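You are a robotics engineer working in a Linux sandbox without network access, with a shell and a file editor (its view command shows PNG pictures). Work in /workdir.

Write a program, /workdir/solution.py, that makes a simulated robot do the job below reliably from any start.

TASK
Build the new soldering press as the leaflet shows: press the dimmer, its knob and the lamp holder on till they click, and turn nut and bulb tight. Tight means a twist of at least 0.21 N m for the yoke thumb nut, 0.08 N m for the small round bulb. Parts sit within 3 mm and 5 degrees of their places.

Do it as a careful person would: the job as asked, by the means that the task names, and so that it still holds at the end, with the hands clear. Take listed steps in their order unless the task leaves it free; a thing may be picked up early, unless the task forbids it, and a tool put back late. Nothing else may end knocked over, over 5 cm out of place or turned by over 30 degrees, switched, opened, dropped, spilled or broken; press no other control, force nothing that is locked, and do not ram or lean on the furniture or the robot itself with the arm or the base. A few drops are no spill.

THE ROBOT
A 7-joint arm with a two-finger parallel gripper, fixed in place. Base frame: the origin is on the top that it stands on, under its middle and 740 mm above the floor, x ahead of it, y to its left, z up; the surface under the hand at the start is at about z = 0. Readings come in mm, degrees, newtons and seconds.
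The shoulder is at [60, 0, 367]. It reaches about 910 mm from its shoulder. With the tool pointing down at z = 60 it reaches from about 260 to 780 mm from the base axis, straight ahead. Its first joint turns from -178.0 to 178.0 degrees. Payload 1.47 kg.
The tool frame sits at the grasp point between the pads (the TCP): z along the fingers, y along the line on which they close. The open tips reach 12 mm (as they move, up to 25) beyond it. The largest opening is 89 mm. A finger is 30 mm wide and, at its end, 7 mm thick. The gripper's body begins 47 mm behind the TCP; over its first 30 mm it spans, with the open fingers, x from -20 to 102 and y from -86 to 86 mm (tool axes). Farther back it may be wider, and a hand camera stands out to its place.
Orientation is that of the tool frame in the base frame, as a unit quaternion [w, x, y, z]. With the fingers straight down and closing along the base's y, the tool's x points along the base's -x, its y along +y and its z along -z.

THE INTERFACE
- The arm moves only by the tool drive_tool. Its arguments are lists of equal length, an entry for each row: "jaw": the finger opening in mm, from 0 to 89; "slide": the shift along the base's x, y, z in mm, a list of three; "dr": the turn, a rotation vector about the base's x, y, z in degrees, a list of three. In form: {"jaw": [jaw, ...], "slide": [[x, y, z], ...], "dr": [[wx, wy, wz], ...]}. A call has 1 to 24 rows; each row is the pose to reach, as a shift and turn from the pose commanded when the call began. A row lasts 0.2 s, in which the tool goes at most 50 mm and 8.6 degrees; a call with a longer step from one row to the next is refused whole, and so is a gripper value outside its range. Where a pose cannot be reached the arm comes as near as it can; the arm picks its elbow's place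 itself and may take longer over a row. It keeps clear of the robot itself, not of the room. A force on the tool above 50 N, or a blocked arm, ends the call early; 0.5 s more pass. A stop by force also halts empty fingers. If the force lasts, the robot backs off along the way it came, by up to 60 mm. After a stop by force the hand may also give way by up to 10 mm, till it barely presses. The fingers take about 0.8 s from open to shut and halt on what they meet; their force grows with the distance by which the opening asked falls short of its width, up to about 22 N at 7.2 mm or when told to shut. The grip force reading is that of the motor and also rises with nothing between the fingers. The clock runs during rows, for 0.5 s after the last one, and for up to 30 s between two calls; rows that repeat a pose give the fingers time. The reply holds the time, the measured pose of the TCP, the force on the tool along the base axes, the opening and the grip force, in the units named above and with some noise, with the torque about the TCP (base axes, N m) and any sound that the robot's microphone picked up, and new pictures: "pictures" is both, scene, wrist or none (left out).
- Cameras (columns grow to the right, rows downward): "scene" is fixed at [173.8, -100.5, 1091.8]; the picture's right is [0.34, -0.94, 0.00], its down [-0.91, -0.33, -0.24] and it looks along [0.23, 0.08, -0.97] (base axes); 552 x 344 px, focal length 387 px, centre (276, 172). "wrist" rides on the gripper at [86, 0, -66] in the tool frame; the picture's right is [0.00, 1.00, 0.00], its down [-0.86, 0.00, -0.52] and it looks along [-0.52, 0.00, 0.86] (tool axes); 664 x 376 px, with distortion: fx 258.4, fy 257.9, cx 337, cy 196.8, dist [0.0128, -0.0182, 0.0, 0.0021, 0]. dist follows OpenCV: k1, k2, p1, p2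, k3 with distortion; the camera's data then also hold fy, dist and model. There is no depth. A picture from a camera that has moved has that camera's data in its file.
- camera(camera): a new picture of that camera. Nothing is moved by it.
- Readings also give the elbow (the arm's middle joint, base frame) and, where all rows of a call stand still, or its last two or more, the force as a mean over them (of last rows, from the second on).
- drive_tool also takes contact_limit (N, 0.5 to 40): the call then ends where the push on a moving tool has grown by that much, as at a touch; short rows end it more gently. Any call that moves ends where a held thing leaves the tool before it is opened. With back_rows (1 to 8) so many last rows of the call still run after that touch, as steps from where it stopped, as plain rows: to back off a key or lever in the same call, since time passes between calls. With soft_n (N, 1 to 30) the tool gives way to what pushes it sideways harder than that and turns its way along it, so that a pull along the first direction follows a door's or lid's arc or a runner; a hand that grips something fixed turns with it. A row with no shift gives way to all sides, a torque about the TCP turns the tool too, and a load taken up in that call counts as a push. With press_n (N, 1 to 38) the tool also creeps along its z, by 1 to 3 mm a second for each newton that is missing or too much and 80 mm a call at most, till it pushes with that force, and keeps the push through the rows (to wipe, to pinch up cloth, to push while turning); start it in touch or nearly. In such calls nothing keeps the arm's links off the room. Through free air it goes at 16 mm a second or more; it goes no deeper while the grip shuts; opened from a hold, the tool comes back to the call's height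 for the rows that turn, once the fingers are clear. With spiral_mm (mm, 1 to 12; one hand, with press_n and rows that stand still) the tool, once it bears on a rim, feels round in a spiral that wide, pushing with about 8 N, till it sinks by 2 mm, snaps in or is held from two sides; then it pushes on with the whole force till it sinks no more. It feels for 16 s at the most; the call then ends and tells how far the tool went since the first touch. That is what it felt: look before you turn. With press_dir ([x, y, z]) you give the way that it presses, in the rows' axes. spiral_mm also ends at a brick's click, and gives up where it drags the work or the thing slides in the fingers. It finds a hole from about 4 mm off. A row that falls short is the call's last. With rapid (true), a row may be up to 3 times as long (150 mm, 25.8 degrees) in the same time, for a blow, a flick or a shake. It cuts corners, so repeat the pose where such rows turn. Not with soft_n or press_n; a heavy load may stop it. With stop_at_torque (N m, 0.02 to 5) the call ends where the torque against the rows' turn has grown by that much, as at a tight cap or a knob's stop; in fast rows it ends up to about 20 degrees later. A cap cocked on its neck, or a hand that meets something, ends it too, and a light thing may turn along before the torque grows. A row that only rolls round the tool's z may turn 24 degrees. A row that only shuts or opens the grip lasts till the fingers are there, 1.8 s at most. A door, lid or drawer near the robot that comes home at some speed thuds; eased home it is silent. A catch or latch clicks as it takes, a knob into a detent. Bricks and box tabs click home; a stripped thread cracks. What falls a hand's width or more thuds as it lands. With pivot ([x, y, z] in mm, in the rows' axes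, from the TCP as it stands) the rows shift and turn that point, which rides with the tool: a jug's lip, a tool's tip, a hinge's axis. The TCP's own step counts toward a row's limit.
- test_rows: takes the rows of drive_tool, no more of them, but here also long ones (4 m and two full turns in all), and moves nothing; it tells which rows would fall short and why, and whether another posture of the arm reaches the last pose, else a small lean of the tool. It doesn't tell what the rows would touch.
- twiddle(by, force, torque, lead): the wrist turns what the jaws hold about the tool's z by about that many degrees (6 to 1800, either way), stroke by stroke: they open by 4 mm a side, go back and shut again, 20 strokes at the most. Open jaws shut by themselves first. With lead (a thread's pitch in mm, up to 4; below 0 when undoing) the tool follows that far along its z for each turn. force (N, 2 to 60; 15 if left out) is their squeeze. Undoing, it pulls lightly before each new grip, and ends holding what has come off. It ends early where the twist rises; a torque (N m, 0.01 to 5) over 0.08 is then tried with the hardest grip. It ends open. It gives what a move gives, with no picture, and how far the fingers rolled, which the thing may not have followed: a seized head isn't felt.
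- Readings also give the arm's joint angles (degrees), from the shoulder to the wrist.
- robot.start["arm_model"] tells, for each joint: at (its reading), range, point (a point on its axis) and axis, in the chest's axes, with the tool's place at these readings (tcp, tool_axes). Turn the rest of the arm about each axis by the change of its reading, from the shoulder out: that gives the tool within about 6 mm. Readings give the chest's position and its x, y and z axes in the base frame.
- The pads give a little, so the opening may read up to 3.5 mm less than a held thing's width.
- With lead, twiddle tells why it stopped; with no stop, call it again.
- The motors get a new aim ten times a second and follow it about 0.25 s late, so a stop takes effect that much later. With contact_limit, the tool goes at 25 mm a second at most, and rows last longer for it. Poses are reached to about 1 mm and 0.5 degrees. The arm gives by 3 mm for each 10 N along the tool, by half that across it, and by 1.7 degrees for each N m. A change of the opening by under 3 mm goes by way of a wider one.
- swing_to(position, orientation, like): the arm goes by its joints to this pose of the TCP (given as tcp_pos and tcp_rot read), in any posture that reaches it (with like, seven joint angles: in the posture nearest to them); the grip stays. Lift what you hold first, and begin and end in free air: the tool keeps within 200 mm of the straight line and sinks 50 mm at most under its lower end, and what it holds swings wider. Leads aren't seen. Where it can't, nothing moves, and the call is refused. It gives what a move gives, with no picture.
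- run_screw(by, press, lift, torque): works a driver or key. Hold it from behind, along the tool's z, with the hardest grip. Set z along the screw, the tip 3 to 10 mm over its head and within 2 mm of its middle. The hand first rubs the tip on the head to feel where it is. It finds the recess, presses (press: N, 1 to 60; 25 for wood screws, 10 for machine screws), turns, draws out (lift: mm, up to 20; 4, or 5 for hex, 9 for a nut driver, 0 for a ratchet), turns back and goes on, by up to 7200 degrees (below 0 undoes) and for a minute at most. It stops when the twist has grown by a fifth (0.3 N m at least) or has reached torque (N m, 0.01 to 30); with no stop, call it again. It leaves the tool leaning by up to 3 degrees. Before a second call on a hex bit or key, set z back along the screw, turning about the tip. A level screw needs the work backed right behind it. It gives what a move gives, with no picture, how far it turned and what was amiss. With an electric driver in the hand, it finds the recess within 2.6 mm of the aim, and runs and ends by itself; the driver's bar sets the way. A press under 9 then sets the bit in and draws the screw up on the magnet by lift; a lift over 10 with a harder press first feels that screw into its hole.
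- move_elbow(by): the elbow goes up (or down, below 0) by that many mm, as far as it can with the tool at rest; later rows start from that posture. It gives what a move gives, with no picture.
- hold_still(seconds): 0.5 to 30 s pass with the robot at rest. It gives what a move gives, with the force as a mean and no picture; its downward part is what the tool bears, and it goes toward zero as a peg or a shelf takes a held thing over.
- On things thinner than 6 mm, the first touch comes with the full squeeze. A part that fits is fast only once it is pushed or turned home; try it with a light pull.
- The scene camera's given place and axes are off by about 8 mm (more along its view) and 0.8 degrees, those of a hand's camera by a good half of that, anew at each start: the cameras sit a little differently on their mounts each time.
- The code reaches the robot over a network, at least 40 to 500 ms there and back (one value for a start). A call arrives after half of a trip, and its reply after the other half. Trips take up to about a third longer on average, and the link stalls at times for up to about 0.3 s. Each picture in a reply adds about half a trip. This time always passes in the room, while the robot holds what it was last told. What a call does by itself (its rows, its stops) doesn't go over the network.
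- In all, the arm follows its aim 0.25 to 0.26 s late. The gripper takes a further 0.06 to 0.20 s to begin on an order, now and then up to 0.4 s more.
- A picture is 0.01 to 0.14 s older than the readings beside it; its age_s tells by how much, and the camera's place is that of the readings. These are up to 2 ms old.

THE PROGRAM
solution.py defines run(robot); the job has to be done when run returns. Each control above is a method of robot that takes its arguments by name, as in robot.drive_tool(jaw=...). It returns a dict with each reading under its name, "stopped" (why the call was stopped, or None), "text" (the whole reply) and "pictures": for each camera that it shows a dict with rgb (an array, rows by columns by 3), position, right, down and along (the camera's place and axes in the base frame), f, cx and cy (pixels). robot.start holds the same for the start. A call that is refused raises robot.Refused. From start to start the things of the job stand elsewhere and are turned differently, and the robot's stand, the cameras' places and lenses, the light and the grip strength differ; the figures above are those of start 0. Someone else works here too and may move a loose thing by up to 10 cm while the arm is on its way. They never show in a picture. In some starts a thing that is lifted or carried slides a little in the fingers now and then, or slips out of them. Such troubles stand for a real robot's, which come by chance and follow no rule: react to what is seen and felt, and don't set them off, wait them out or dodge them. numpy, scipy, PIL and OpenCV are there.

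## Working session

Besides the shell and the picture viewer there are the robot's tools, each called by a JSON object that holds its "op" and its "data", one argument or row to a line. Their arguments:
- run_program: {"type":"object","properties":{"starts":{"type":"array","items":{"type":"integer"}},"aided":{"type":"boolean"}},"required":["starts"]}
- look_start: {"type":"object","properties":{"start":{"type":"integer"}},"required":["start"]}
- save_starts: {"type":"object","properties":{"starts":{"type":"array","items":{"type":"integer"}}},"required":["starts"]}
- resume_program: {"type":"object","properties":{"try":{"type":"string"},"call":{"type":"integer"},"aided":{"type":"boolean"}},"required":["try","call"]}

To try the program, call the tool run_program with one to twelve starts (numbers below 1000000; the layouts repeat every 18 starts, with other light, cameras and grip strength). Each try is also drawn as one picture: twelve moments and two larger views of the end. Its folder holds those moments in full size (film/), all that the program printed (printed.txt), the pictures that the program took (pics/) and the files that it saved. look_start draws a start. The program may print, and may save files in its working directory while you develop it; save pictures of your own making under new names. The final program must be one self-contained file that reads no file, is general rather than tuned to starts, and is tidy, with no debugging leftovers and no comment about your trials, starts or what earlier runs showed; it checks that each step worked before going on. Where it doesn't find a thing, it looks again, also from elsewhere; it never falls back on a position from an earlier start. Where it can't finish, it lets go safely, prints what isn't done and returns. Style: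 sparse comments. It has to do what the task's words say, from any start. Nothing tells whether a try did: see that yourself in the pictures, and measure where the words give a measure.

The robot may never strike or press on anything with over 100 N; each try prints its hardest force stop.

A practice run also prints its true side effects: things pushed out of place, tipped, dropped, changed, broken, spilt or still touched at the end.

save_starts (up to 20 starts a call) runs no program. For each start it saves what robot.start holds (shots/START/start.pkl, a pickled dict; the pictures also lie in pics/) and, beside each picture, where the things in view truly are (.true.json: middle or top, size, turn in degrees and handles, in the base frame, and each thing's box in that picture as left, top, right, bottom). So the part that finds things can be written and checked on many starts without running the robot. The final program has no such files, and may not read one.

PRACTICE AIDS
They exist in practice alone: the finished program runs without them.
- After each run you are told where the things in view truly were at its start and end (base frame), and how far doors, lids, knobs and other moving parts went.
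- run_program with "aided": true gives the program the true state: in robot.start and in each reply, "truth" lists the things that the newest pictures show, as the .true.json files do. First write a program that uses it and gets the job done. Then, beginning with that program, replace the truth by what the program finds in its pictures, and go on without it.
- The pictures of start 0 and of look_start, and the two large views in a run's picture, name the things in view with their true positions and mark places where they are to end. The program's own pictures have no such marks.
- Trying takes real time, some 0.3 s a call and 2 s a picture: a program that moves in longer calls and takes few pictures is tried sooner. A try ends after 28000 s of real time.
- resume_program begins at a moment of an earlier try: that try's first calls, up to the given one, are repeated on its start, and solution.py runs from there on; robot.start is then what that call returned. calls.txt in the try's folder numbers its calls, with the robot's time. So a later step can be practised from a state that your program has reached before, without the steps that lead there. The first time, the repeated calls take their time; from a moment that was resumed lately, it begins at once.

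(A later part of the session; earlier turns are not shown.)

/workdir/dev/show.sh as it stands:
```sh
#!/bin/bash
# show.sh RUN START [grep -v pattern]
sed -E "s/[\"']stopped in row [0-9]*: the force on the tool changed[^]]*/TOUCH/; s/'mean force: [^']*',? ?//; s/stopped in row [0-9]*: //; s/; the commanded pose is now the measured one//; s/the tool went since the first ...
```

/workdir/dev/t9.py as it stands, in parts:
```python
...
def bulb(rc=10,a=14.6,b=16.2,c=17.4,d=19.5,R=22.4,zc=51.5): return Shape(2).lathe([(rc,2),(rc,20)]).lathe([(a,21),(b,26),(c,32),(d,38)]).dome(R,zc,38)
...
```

```bash
cd /workdir
for r in "10 12" "11 6" "11 0"; do set -- $r; dev/show.sh $1 $2 XXXX 150 | grep -E "in hand .*(rod|spring|spacer)"; done; dev/show.sh 11 0 XXXX 150 | sed -n '/===== right spring/,/===== yoke/p'
```

```text
281/500s in hand left rod support 0.52 n 120 [-0.6 0.4 0.2] [0.0 -1.5 -0.0] [0.6 0.1 0.5 0.1 0.7 0.7]
286/512s in hand left rod support 0.29 n 123 [0.4 -0.1 0.1] [0.8 0.5 0.0] [0.6 0.1 0.6 0.1 0.9 0.7]
314/562s in hand right rod support 0.46 n 124 [-0.7 -0.7 -0.3] [-0.2 -0.9 0.0] [0.6 0.1 0.5 0.1 0.8 0.7]
319/573s in hand right rod support 0.33 n 129 [-0.5 -0.3 -0.4] [0.0 1.5 0.0] [0.6 0.1 0.5 0.1 0.2 0.7]
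344/607s in hand left spacer support 0.58 n 27 [-0.3 -0.1 -0.3] [0.2 0.2 -0.1] [0.4 0.3 0.5 0.6 1.3 0.7]
349/614s in hand left spacer support 0.43 n 30 [1.2 -0.0 1.1] [0.1 -0.5 -0.1] [0.5 0.4 0.5 0.6 1.3 0.7]
378/668s in hand right spacer support 0.47 n 29 [0.7 0.4 0.6] [-0.4 -0.4 0.2] [0.6 0.3 0.5 0.6 1.4 0.6]
383/674s in hand right spacer support 0.45 n 29 [-0.5 0.0 -0.0] [0.1 -0.6 -0.1] [0.5 0.4 0.5 0.6 1.3 0.6]
413/740s in hand left spring support 0.56 n 60 [-1.9 0.2 0.1] [-0.0 2.6 -0.0] [0.4 0.3 0.3 0.5 0.5 0.7]
418/748s in hand left spring support 0.37 n 60 [0.0 -0.2 0.5] [0.5 0.2 -0.2] [0.4 0.3 0.4 0.6 0.7 0.7]
447/797s in hand right spring support 0.29 n 45 [-0.7 0.3 -0.4] [-0.2 1.5 0.0] [0.6 0.3 0.5 0.6 0.9 0.7]
452/805s in hand right spring support 0.52 n 60 [-0.5 0.4 -0.1] [-0.4 1.9 0.1] [0.6 0.2 0.4 0.6 0.5 0.7]
55/84s in hand left rod support 0.41 n 109 [-0.1 -0.3 0.0] [0.1 -0.2 -0.2] [0.3 0.1 0.3 0.1 0.3 0.3]
60/94s in hand left rod support 0.20 n 104 [-0.1 -0.0 -0.1] [-0.0 -0.0 0.0] [0.3 0.1 0.2 0.1 0.3 0.3]
138/181s in hand right rod support 0.35 n 117 [-0.1 0.0 -0.2] [-0.0 0.0 0.0] [0.3 0.1 0.2 0.1 0.3 0.3]
143/192s in hand right rod support 0.19 n 116 [-0.1 0.1 -0.1] [-0.1 0.0 0.0] [0.3 0.1 0.2 0.1 0.2 0.3]
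171/224s in hand left spacer support 0.36 n 28 [0.3 0.0 0.3] [-0.0 -0.0 0.0] [0.2 0.1 0.2 0.1 0.3 0.3]
176/230s in hand left spacer support 0.52 n 29 [0.3 0.0 0.4] [0.0 -0.0 -0.0] [0.2 0.1 0.2 0.1 0.3 0.3]
233/311s in hand right spring support 0.35 n 61 [-0.3 0.0 -0.3] [-0.0 0.1 -0.0] [0.2 0.1 0.2 0.1 0.3 0.3]
238/318s in hand right spring support 0.28 n 61 [-0.2 0.0 -0.2] [-0.0 0.1 0.0] [0.2 0.1 0.2 0.1 0.3 0.3]
46/58s in hand left rod support 0.56 n 131 [-0.1 -0.8 0.1] [0.1 -0.1 0.1] [0.2 0.1 0.2 0.1 0.3 0.3]
51/69s in hand left rod support 0.06 n 124 [-0.0 -0.0 -0.1] [-0.0 0.0 0.0] [0.3 0.1 0.2 0.1 0.3 0.3]
120/149s in hand right rod support 0.46 n 119 [0.1 0.3 0.1] [-0.0 -0.0 -0.0] [0.3 0.1 0.2 0.1 0.3 0.3]
125/158s in hand right rod support 0.34 n 121 [0.1 0.1 -0.0] [0.0 0.1 -0.0] [0.3 0.1 0.2 0.1 0.2 0.3]
151/190s in hand left spacer support 0.39 n 27 [0.1 0.0 0.1] [0.0 -0.0 -0.0] [0.2 0.1 0.2 0.1 0.3 0.3]
156/197s in hand left spacer support 0.49 n 25 [-0.7 0.0 -0.7] [-0.0 0.0 -0.0] [0.2 0.1 0.2 0.1 0.3 0.3]
214/277s in hand right spring support 0.28 n 61 [-0.3 0.0 -0.4] [0.0 0.0 -0.0] [0.2 0.1 0.2 0.1 0.3 0.3]
219/284s in hand right spring support 0.37 n 60 [-0.3 -0.0 -0.2] [0.0 0.1 -0.0] [0.2 0.1 0.2 0.1 0.3 0.3]
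198/256s ===== right spring
205/264s close right spring 2 score 0.71 support 0.46 n 182 (2.8 1.0) [1.0 27.4]
205/264s plan right spring slant 30 hold 1.5 take 0.9 ahead 1.7  [0.0 12.1 41.0]
210/273s before right spring score 0.64 support 0.39 n 91 (1.5 0.1) (0.6 0.8)
213/277s closed 18.5 19 [0.1 0.1 0.2] (0.7 0.3)
214/277s in hand right spring support 0.28 n 61 [-0.3 0.0 -0.4] [0.0 0.0 -0.0] [0.2 0.1 0.2 0.1 0.3 0.3]
219/284s in hand right spring support 0.37 n 60 [-0.3 -0.0 -0.2] [0.0 0.1 -0.0] [0.2 0.1 0.2 0.1 0.3 0.3]
219/284s refit right rod support 0.56 n 136 [-0.0 -0.0 -0.2] [0.1 -0.4 0.0]
223/290s map right spring [0.2 0.1] [-1.5 0.1 -2.1] -- [0.2 0.4 0.4]
226/294s map right spring [0.1 0.1] [-0.1 0.2 -2.2] -- [0.1 0.0 -0.5]
229/298s map right spring [0.1 1.3] [-1.2 0.5 -2.0] -- [0.0 -1.0 1.1]
232/302s map right spring [-0.5 0.4] [-1.3 0.1 -2.2] -- [-0.6 0.3 -0.2]
235/305s map right spring [0.1 -0.4] [-0.2 -0.4 -2.3] -- [0.4 -0.1 0.0]
238/309s map right spring [0.9 0.3] [0.5 -0.0 -2.3] -- [0.8 0.9 -0.7]
241/314s map right spring [0.3 0.9] [-0.4 1.7 -2.3] -- [0.3 0.4 0.1]
244/318s map right spring [-1.7 0.3] [-2.0 0.1 -2.1] -- [0.3 -0.5 -0.1]
247/321s map right spring [0.2 -1.0] [-0.2 -1.6 -2.3] -- [-0.6 1.0 -0.1]
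250/325s    at [-0.9 -0.1 116.2] F [0.3 0.3 0.7] M [0.0 -1.0 -1.0] 18.5 [TOUCH]
252/327s    at [-0.5 0.7 116.1] F [0.1 0.0 0.8] M [4.0 -1.0 1.0] 18.5 [TOUCH]
254/329s    at [0.2 -0.7 116.2] F [-0.3 0.2 1.3] M [-4.0 3.0 0.0] 18.5 [TOUCH]
256/331s    at [0.5 0.9 116.3] F [-0.1 -0.3 0.1] M [3.0 0.0 -2.0] 18.5 [TOUCH]
258/333s    at [-1.0 0.3 116.0] F [-0.5 0.6 1.0] M [-2.0 0.0 2.0] 18.5 [TOUCH]
260/335s    at [0.2 0.1 116.2] F [0.2 -0.1 0.5] M [1.0 4.0 1.0] 18.5 [TOUCH]
262/337s    at [-0.4 0.3 116.1] F [-0.2 0.0 0.9] M [-1.0 2.0 1.0] 18.5 [TOUCH]
264/339s    at [-0.5 -0.2 116.1] F [-0.1 0.3 -0.1] M [3.0 2.0 -3.0] 18.5 [TOUCH]
271/347s seated right spring score 0.37 support 0.12 n 149 [4.4 0.3 1.6] tilt 3.0 90.1
271/347s ===== yoke
```

```bash
cd /workdir && ls -la . src dev && wc -l src/* && cat src/00* src/10_geometry.py src/20_shapes.py
```

```text
.:
total 140
drwxr-xr-x  9 agent agent   4096 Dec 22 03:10 .
drwxr-xr-x 22 root  root    4096 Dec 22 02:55 ..
drwxr-xr-x  2 agent agent   4096 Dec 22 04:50 dev
drwxr-xr-x  2 agent agent   4096 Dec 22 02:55 pics
drwxr-xr-x 41 agent agent   4096 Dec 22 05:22 runs
drwxr-xr-x 20 agent agent   4096 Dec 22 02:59 shots
-rw-r--r--  1 agent agent 101276 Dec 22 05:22 solution.py
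drwxr-xr-x  2 agent agent   4096 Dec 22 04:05 src
drwxr-xr-x  3 agent agent   4096 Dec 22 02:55 start0
drwxr-xr-x  2 agent agent   4096 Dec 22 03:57 v

dev:
total 8084
drwxr-xr-x 2 agent agent    4096 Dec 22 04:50 .
drwxr-xr-x 9 agent agent    4096 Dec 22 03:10 ..
-rw-r--r-- 1 agent agent     396 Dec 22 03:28 allscenes.py
-rw-r--r-- 1 agent agent    2561 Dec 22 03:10 arm0.py
-rw-r--r-- 1 agent agent    2073 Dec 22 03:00 base0.py
-rw-r--r-- 1 agent agent     819 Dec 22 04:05 build.py
-rw-r--r-- 1 agent agent    1257 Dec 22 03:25 cal12.pkl
-rw-r--r-- 1 agent agent    1162 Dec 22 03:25 cal12b.pkl
-rw-r--r-- 1 agent agent     805 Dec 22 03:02 cam.py
-rw-r--r-- 1 agent agent 8091116 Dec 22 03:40 colours.pkl
-rw-r--r-- 1 agent agent     712 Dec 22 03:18 crops.py
-rw-r--r-- 1 agent agent    4766 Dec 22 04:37 exp1.py
-rw-r--r-- 1 agent agent    1719 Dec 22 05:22 exp2.py
-rw-r--r-- 1 agent agent     583 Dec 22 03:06 fk0.py
-rw-r--r-- 1 agent agent     826 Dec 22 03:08 gripview.py
-rw-r--r-- 1 agent agent    8928 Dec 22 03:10 k.py
-rw-r--r-- 1 agent agent     608 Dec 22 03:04 leaf.py
-rw-r--r-- 1 agent agent    6414 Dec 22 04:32 lib.py
-rw-r--r-- 1 agent agent     528 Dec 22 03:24 m1.py
-rw-r--r-- 1 agent agent    1823 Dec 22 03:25 m2.py
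-rw-r--r-- 1 agent agent    2541 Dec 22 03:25 m3.py
-rw-r--r-- 1 agent agent    2368 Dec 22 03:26 m4.py
-rw-r--r-- 1 agent agent    1535 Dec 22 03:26 m5.py
-rw-r--r-- 1 agent agent    2632 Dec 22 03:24 measure.py
-rw-r--r-- 1 agent agent     443 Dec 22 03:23 mont.py
-rwxr-xr-x 1 agent agent     385 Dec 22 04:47 show.sh
-rw-r--r-- 1 agent agent    3052 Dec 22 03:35 survey0.py
-rw-r--r-- 1 agent agent     621 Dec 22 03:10 t1.py
-rw-r--r-- 1 agent agent    1267 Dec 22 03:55 t10.py
-rw-r--r-- 1 agent agent    1078 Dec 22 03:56 t11.py
-rw-r--r-- 1 agent agent    1066 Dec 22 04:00 t12.py
-rw-r--r-- 1 agent agent    1017 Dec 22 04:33 t13.py
-rw-r--r-- 1 agent agent     673 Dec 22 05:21 t14.py
-rw-r--r-- 1 agent agent     414 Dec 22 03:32 t2.py
-rw-r--r-- 1 agent agent     394 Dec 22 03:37 t3.py
-rw-r--r-- 1 agent agent     351 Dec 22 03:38 t4.py
-rw-r--r-- 1 agent agent     789 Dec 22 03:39 t5.py
-rw-r--r-- 1 agent agent    1362 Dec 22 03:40 t6.py
-rw-r--r-- 1 agent agent    1173 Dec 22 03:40 t7.py
-rw-r--r-- 1 agent agent    1219 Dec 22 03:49 t8.py
-rw-r--r-- 1 agent agent    1430 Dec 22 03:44 t9.py
-rw-r--r-- 1 agent agent    2794 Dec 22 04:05 wrap.py

src:
total 108
drwxr-xr-x 2 agent agent  4096 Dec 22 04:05 .
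drwxr-xr-x 9 agent agent  4096 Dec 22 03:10 ..
-rw-r--r-- 1 agent agent  2073 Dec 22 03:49 10_geometry.py
-rw-r--r-- 1 agent agent  9592 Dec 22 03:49 20_shapes.py
-rw-r--r-- 1 agent agent  9544 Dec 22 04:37 30_parts.py
-rw-r--r-- 1 agent agent  7069 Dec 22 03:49 40_kinematics.py
-rw-r--r-- 1 agent agent 10345 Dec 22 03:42 45_fitting.py
-rw-r--r-- 1 agent agent  4142 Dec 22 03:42 47_search.py
-rw-r--r-- 1 agent agent  7283 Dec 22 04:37 50_arm.py
-rw-r--r-- 1 agent agent 11860 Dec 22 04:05 55_watch.py
-rw-r--r-- 1 agent agent  8762 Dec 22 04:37 60_grasp.py
-rw-r--r-- 1 agent agent  3627 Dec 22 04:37 65_handle.py
-rw-r--r-- 1 agent agent  5567 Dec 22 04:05 70_job.py
   90 src/10_geometry.py
  201 src/20_shapes.py
  188 src/30_parts.py
  148 src/40_kinematics.py
  203 src/45_fitting.py
   72 src/47_search.py
  167 src/50_arm.py
  228 src/55_watch.py
  161 src/60_grasp.py
   80 src/65_handle.py
  132 src/70_job.py
 1670 total
"""Builds the soldering press. Lengths are in mm, angles in degrees, poses are 4 x 4 matrices."""
from functools import cached_property
from itertools import product

import cv2
import numpy as np
from scipy.spatial.transform import Rotation

X, Y, Z = np.eye(3)


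def unit(v):
    v = np.asarray(v, float)
    return v / np.maximum(np.linalg.norm(v, axis=-1, keepdims=True), 1e-9)


def shift(*v):
    T = np.eye(4)
    T[:3, 3] = np.ravel(v)
    return T


def turn(axis, angle=1.0):
    T = np.eye(4)
    T[:3, :3] = cv2.Rodrigues(np.radians(np.asarray(axis, float) * angle))[0]
    return T


def frame(x, y, z, origin=(0, 0, 0)):
    T = shift(origin)
    T[:3, :3] = np.array([x, y, z]).T
    return T


def inv(T):
    out = np.eye(4)
    out[:3, :3] = T[:3, :3].T
    out[:3, 3] = -T[:3, :3].T @ T[:3, 3]
    return out


def apply(T, points):
    return np.asarray(points, float) @ T[:3, :3].T + T[:3, 3]


def rotvec(T):
    return Rotation.from_matrix(T[..., :3, :3]).as_rotvec(degrees=True)


def about(point, T):
    return shift(point) @ T @ shift(-np.asarray(point, float))


def gap(A, B):
    """Distance and angle between two poses."""
    return np.linalg.norm(A[:3, 3] - B[:3, 3]), np.linalg.norm(rotvec(A @ inv(B)))


def blend(A, B, share):
    T = turn(rotvec(B @ inv(A)), share) @ A
    T[:3, 3] = A[:3, 3] + share * (B[:3, 3] - A[:3, 3])
    return T


def line(A, B, step=20.0, angle=5.0):
    d, a = gap(A, B)
    n = max(1, int(np.ceil(max(d / step, a / angle))))
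    return [blend(A, B, (i + 1) / n) for i in range(n)]


def angle_between(a, b):
    return np.degrees(np.arccos(np.clip(unit(a) @ unit(b), -1, 1)))


def swing_onto(a, b):
    """The least turn that takes direction a to direction b."""
    axis = np.cross(a, b)
    if np.linalg.norm(axis) < 1e-9:
        axis = np.cross(a, X if abs(a[0]) < 0.9 else Y)
    return turn(unit(axis), angle_between(a, b))


def heading(T):
    return np.degrees(np.arctan2(T[1, 0], T[0, 0]))


def compass(angle):
    return np.array([np.cos(np.radians(angle)), np.sin(np.radians(angle)), 0.0])


# ---------------------------------------------------------------- shapes

CORNERS = np.array([(x, y, z) for x in (-1, 1) for y in (-1, 1) for z in (-1, 1)])


def block(x, y, z):
    low, high = np.array([x, y, z], float).T
    return shift((low + high) / 2), (high - low) / 2, False


def post(r, z, x=0.0, y=0.0):
    return shift(x, y, sum(z) / 2), np.array([r, r, (z[1] - z[0]) / 2]), True


def moved(T, blocks, grow=0.0):
    return [(T @ B, half + grow, is_round) for B, half, is_round in blocks]


class Shape:
    """Edges and outlines to look for in pictures, and the blocks that make up the body."""

    def __init__(self, pitch=2.5):
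        self.pitch = pitch
        self.creases = np.zeros((0, 12))  # point, direction, normals of the two faces
        self.flanks = np.zeros((0, 6))  # axis x, y, height, radius, normal's radial and axial part
        self.domes = []
        self.blocks = []
        self.holes = []
        self.coats = {}

    def steps(self, length, least=1):
        n = max(least, int(length / self.pitch + 0.37))
        return (np.arange(n)[:, None] + 0.5) / n

    def crease(self, *columns):
        self.creases = np.vstack([self.creases, np.hstack(np.broadcast_arrays(*columns))])

    def edge(self, a, b, one, other):
        a, b = np.array(a, float), np.array(b, float)
        self.crease(a + self.steps(np.linalg.norm(b - a)) * (b - a), unit(b - a), one, other)

    def ring(self, r, z, x=0.0, y=0.0, one=(0, 1), other=(0, 1)):
        a = 2 * np.pi * self.steps(2 * np.pi * r, 12)
        out = np.cos(a) * X + np.sin(a) * Y
        self.crease(r * out + (x, y, z), np.cross(Z, out), one[0] * out + one[1] * Z, other[0] * out + other[1] * Z)
        return self

    def bore(self, r, z, x=0.0, y=0.0, ends=(0, 1)):
        self.holes.append(post(r, z, x, y))
        for end in ends:
            self.ring(r, z[end], x, y, (0, 2 * end - 1), (0, 2 * end - 1))
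        return self

    def paint(self, colour):
        """Gives this colour to the blocks that have none yet."""
        for i in range(len(self.blocks)):
            self.coats.setdefault(i, colour)
        return self

    @cached_property
    def bounds(self):
        points = np.vstack([self.creases[:, :3]] + [apply(T, CORNERS * half) for T, half, _ in self.blocks])
        return np.array([points.min(0), points.max(0)])

    @property
    def middle(self):
        return self.bounds.mean(0)

    @cached_property
    def balls(self):
        """Spheres that roughly fill the body."""
        found = []
        for T, half, is_round in self.blocks:
            r = half[0] if is_round and half[2] > half[0] else min(half.min(), 8)
            axes = [np.linspace(r - h, h - r, int(np.ceil(2 * (h - r) / max(r, 6))) + 1) for h in half]
            p = np.stack(np.meshgrid(*axes), -1).reshape(-1, 3)
            if is_round:
                p[:, :2] *= np.minimum(1, (half[0] - r) / (np.hypot(p[:, :1], p[:, 1:2]) + 1e-9))
            found.append(np.column_stack([apply(T, p), np.full(len(p), r)]))
        return np.vstack(found)

    @cached_property
    def spots(self):
        """Points on the painted faces: place, normal, colour."""
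        rng, found = np.random.default_rng(0), [np.zeros((0, 9))]
        for i, colour in self.coats.items():
            T, half, is_round = self.blocks[i]
            areas = np.array([half[1] * half[2], half[0] * half[2], half[0] * half[1]])
            n = int(8 * areas.sum() / self.pitch ** 2 / 3) + 1
            normal = np.eye(3)[rng.choice(3, n, p=areas / areas.sum())] * rng.choice((-1, 1), (n, 1))
            p = np.where(normal, normal * half, rng.uniform(-1, 1, (n, 3)) * np.maximum(half - 1.5, 0))
            if is_round:
                out, side = unit(rng.normal(size=(n, 3)) * (1, 1, 0)), normal[:, 2:] == 0
                p = out * np.where(side, half[0], (half[0] - 1.5) * np.sqrt(rng.random((n, 1)))) + p * Z
                normal = np.where(side, out, normal)
            p = apply(T, p)
            others = self.blocks[:i] + self.blocks[i + 1:] + self.holes
            free = clearance(np.column_stack([p + normal, np.zeros(n)])[:, None], others) > 0.9
            found.append(np.hstack([p, normal @ T[:3, :3].T, np.tile(colour, (n, 1))])[free])
        return np.vstack(found)

    def prism(self, corners, z, foot=True):
        corners = np.column_stack([corners, np.zeros(len(corners))])
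        sides = unit(np.cross(np.roll(corners, -1, 0) - corners, Z))
        for i, a in enumerate(corners):
            b = corners[(i + 1) % len(corners)]
            self.edge(a + z[1] * Z, b + z[1] * Z, sides[i], Z)
            if foot:
                self.edge(a + z[0] * Z, b + z[0] * Z, sides[i], -Z)
                self.edge(a + z[0] * Z, a + z[1] * Z, sides[i], sides[i - 1])
        return self

    def box(self, x, y, z, foot=True):
        self.blocks.append(block(x, y, z))
        return self.prism([(x[0], y[0]), (x[1], y[0]), (x[1], y[1]), (x[0], y[1])], z, foot)

    def tee(self, half_bar, half_depth, half_stem, stem_end, height):
        a, b, c = half_bar, half_depth, half_stem
        side = np.sign(stem_end)
        corners = side * np.array([(-a, -b), (a, -b), (a, b), (c, b), (c, abs(stem_end)), (-c, abs(stem_end)),
                                   (-c, b), (-a, b)])
        self.blocks += [block((-a, a), (-b, b), (0, height)), block((-c, c), sorted((0, stem_end)), (0, height))]
        return self.prism(corners, (0, height))

    def lathe(self, profile, x=0.0, y=0.0, rims=None):
        """A round body from (radius, height) pairs, bottom to top. Its sharp bends, or those named, are edges."""
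        p = np.array([(0, profile[0][1])] + list(profile) + [(0, profile[-1][1])], float)
        along = np.diff(p, axis=0)
        normal = unit(along[:, ::-1] * (1, -1))
        for i in range(len(along)):
            if (i and normal[i] @ normal[i - 1] < 0.8) if rims is None else i in rims:
                self.ring(p[i, 0], p[i, 1], x, y, normal[i - 1], normal[i])
            if along[i, 1] > 0:
                spots = p[i] + self.steps(np.linalg.norm(along[i])) * along[i]
                self.flanks = np.vstack([self.flanks] + [(x, y, z, r, *normal[i]) for r, z in spots])
                self.blocks.append(post(min(p[i:i + 2, 0]), p[i:i + 2, 1], x, y))
        return self

    def dome(self, r, z, lowest):
        self.domes.append((r, z, lowest))
        self.blocks += [post(0.8 * r, (z - 0.6 * r, z + 0.6 * r)), post(0.98 * r, (z - 0.2 * r, z + 0.2 * r))]
        return self

    def add(self, other, T):
        creases = np.hstack([apply(T, other.creases[:, :3])] +
                            [other.creases[:, k:k + 3] @ T[:3, :3].T for k in (3, 6, 9)])
        self.creases = np.vstack([self.creases, creases])
        self.flanks = np.vstack([self.flanks, np.hstack([apply(T, other.flanks[:, :3]), other.flanks[:, 3:]])])
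        self.blocks += moved(T, other.blocks)
        return self

    def contour(self, eye):
        """Points on the edges, the directions across them, and which face the eye."""
        c = self.creases
        sight = unit(eye - c[:, :3])
        facing = np.column_stack([(c[:, 6:9] * sight).sum(1), (c[:, 9:] * sight).sum(1)])
        points, across = [c[:, :3]], [unit(np.cross(c[:, 3:6], sight))]
        shown = [(facing.max(1) > 0.08) & (np.abs((c[:, 3:6] * sight).sum(1)) < 0.95)]
        f = self.flanks
        d = eye - f[:, :3]
        cos = (f[:, 3] - f[:, 5] * d[:, 2] / f[:, 4]) / np.maximum(np.hypot(d[:, 0], d[:, 1]), 1e-6)
        for side in (-1, 1):
            a = (np.arctan2(d[:, 1], d[:, 0]) + side * np.arccos(np.clip(cos, -1, 1)))[:, None]
            out = np.cos(a) * X + np.sin(a) * Y
            points.append(f[:, :3] + f[:, 3:4] * out)
            across.append(f[:, 4:5] * out + f[:, 5:] * Z)
            shown.append((np.abs(cos) < 0.95) & (np.abs(unit(d)[:, 2]) < 0.975))
        for r, z, lowest in self.domes:
            d = eye - z * Z
            lean = r / np.linalg.norm(d)
            a = 2 * np.pi * self.steps(2 * np.pi * r)
            out = apply(swing_onto(Z, d), np.sqrt(1 - lean ** 2) * (np.cos(a) * X + np.sin(a) * Y) + lean * Z)
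            points.append(z * Z + r * out)
            across.append(out)
            shown.append(points[-1][:, 2] > lowest)
        return np.vstack(points), np.vstack(across), np.concatenate(shown)


def hidden(points, eye, blocks):
    """Which points have a block between them and the eye."""
    if not blocks or not len(points):
        return np.zeros(len(points), bool)
    T, half, is_round = (np.array(column) for column in zip(*blocks))
    middle = points.mean(0)
    sight = unit(eye - middle)
    offset = T[:, :3, 3] - middle
    off_line = np.linalg.norm(offset - np.maximum(offset @ sight, 0)[:, None] * sight, axis=1)
    near = off_line < np.linalg.norm(half, axis=1) + np.linalg.norm(points - middle, axis=1).max()
    T, half, is_round = T[near], half[near][:, None], is_round[near]
    p = (points - T[:, None, :3, 3]) @ T[:, :3, :3]
    d = (eye - T[:, None, :3, 3]) @ T[:, :3, :3] - p + 1e-7
    a, b = (-half - p) / d, (half - p) / d
    enter, leave = np.minimum(a, b).max(2), np.maximum(a, b).min(2)
    p, d, r = p[is_round, :, :2], d[is_round, :, :2], half[is_round, :, 0]
    dd, pd = (d * d).sum(2), (p * d).sum(2)
    root = np.sqrt(np.maximum(pd * pd - dd * ((p * p).sum(2) - r * r), 0))
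    enter[is_round] = np.maximum(enter[is_round], (-pd - root) / dd)
    leave[is_round] = np.minimum(leave[is_round], (-pd + root) / dd)
    return (np.maximum(enter, 0) + 1e-4 < np.minimum(leave, 1)).any(0)

cat: 'src/00*': No such file or directory
```

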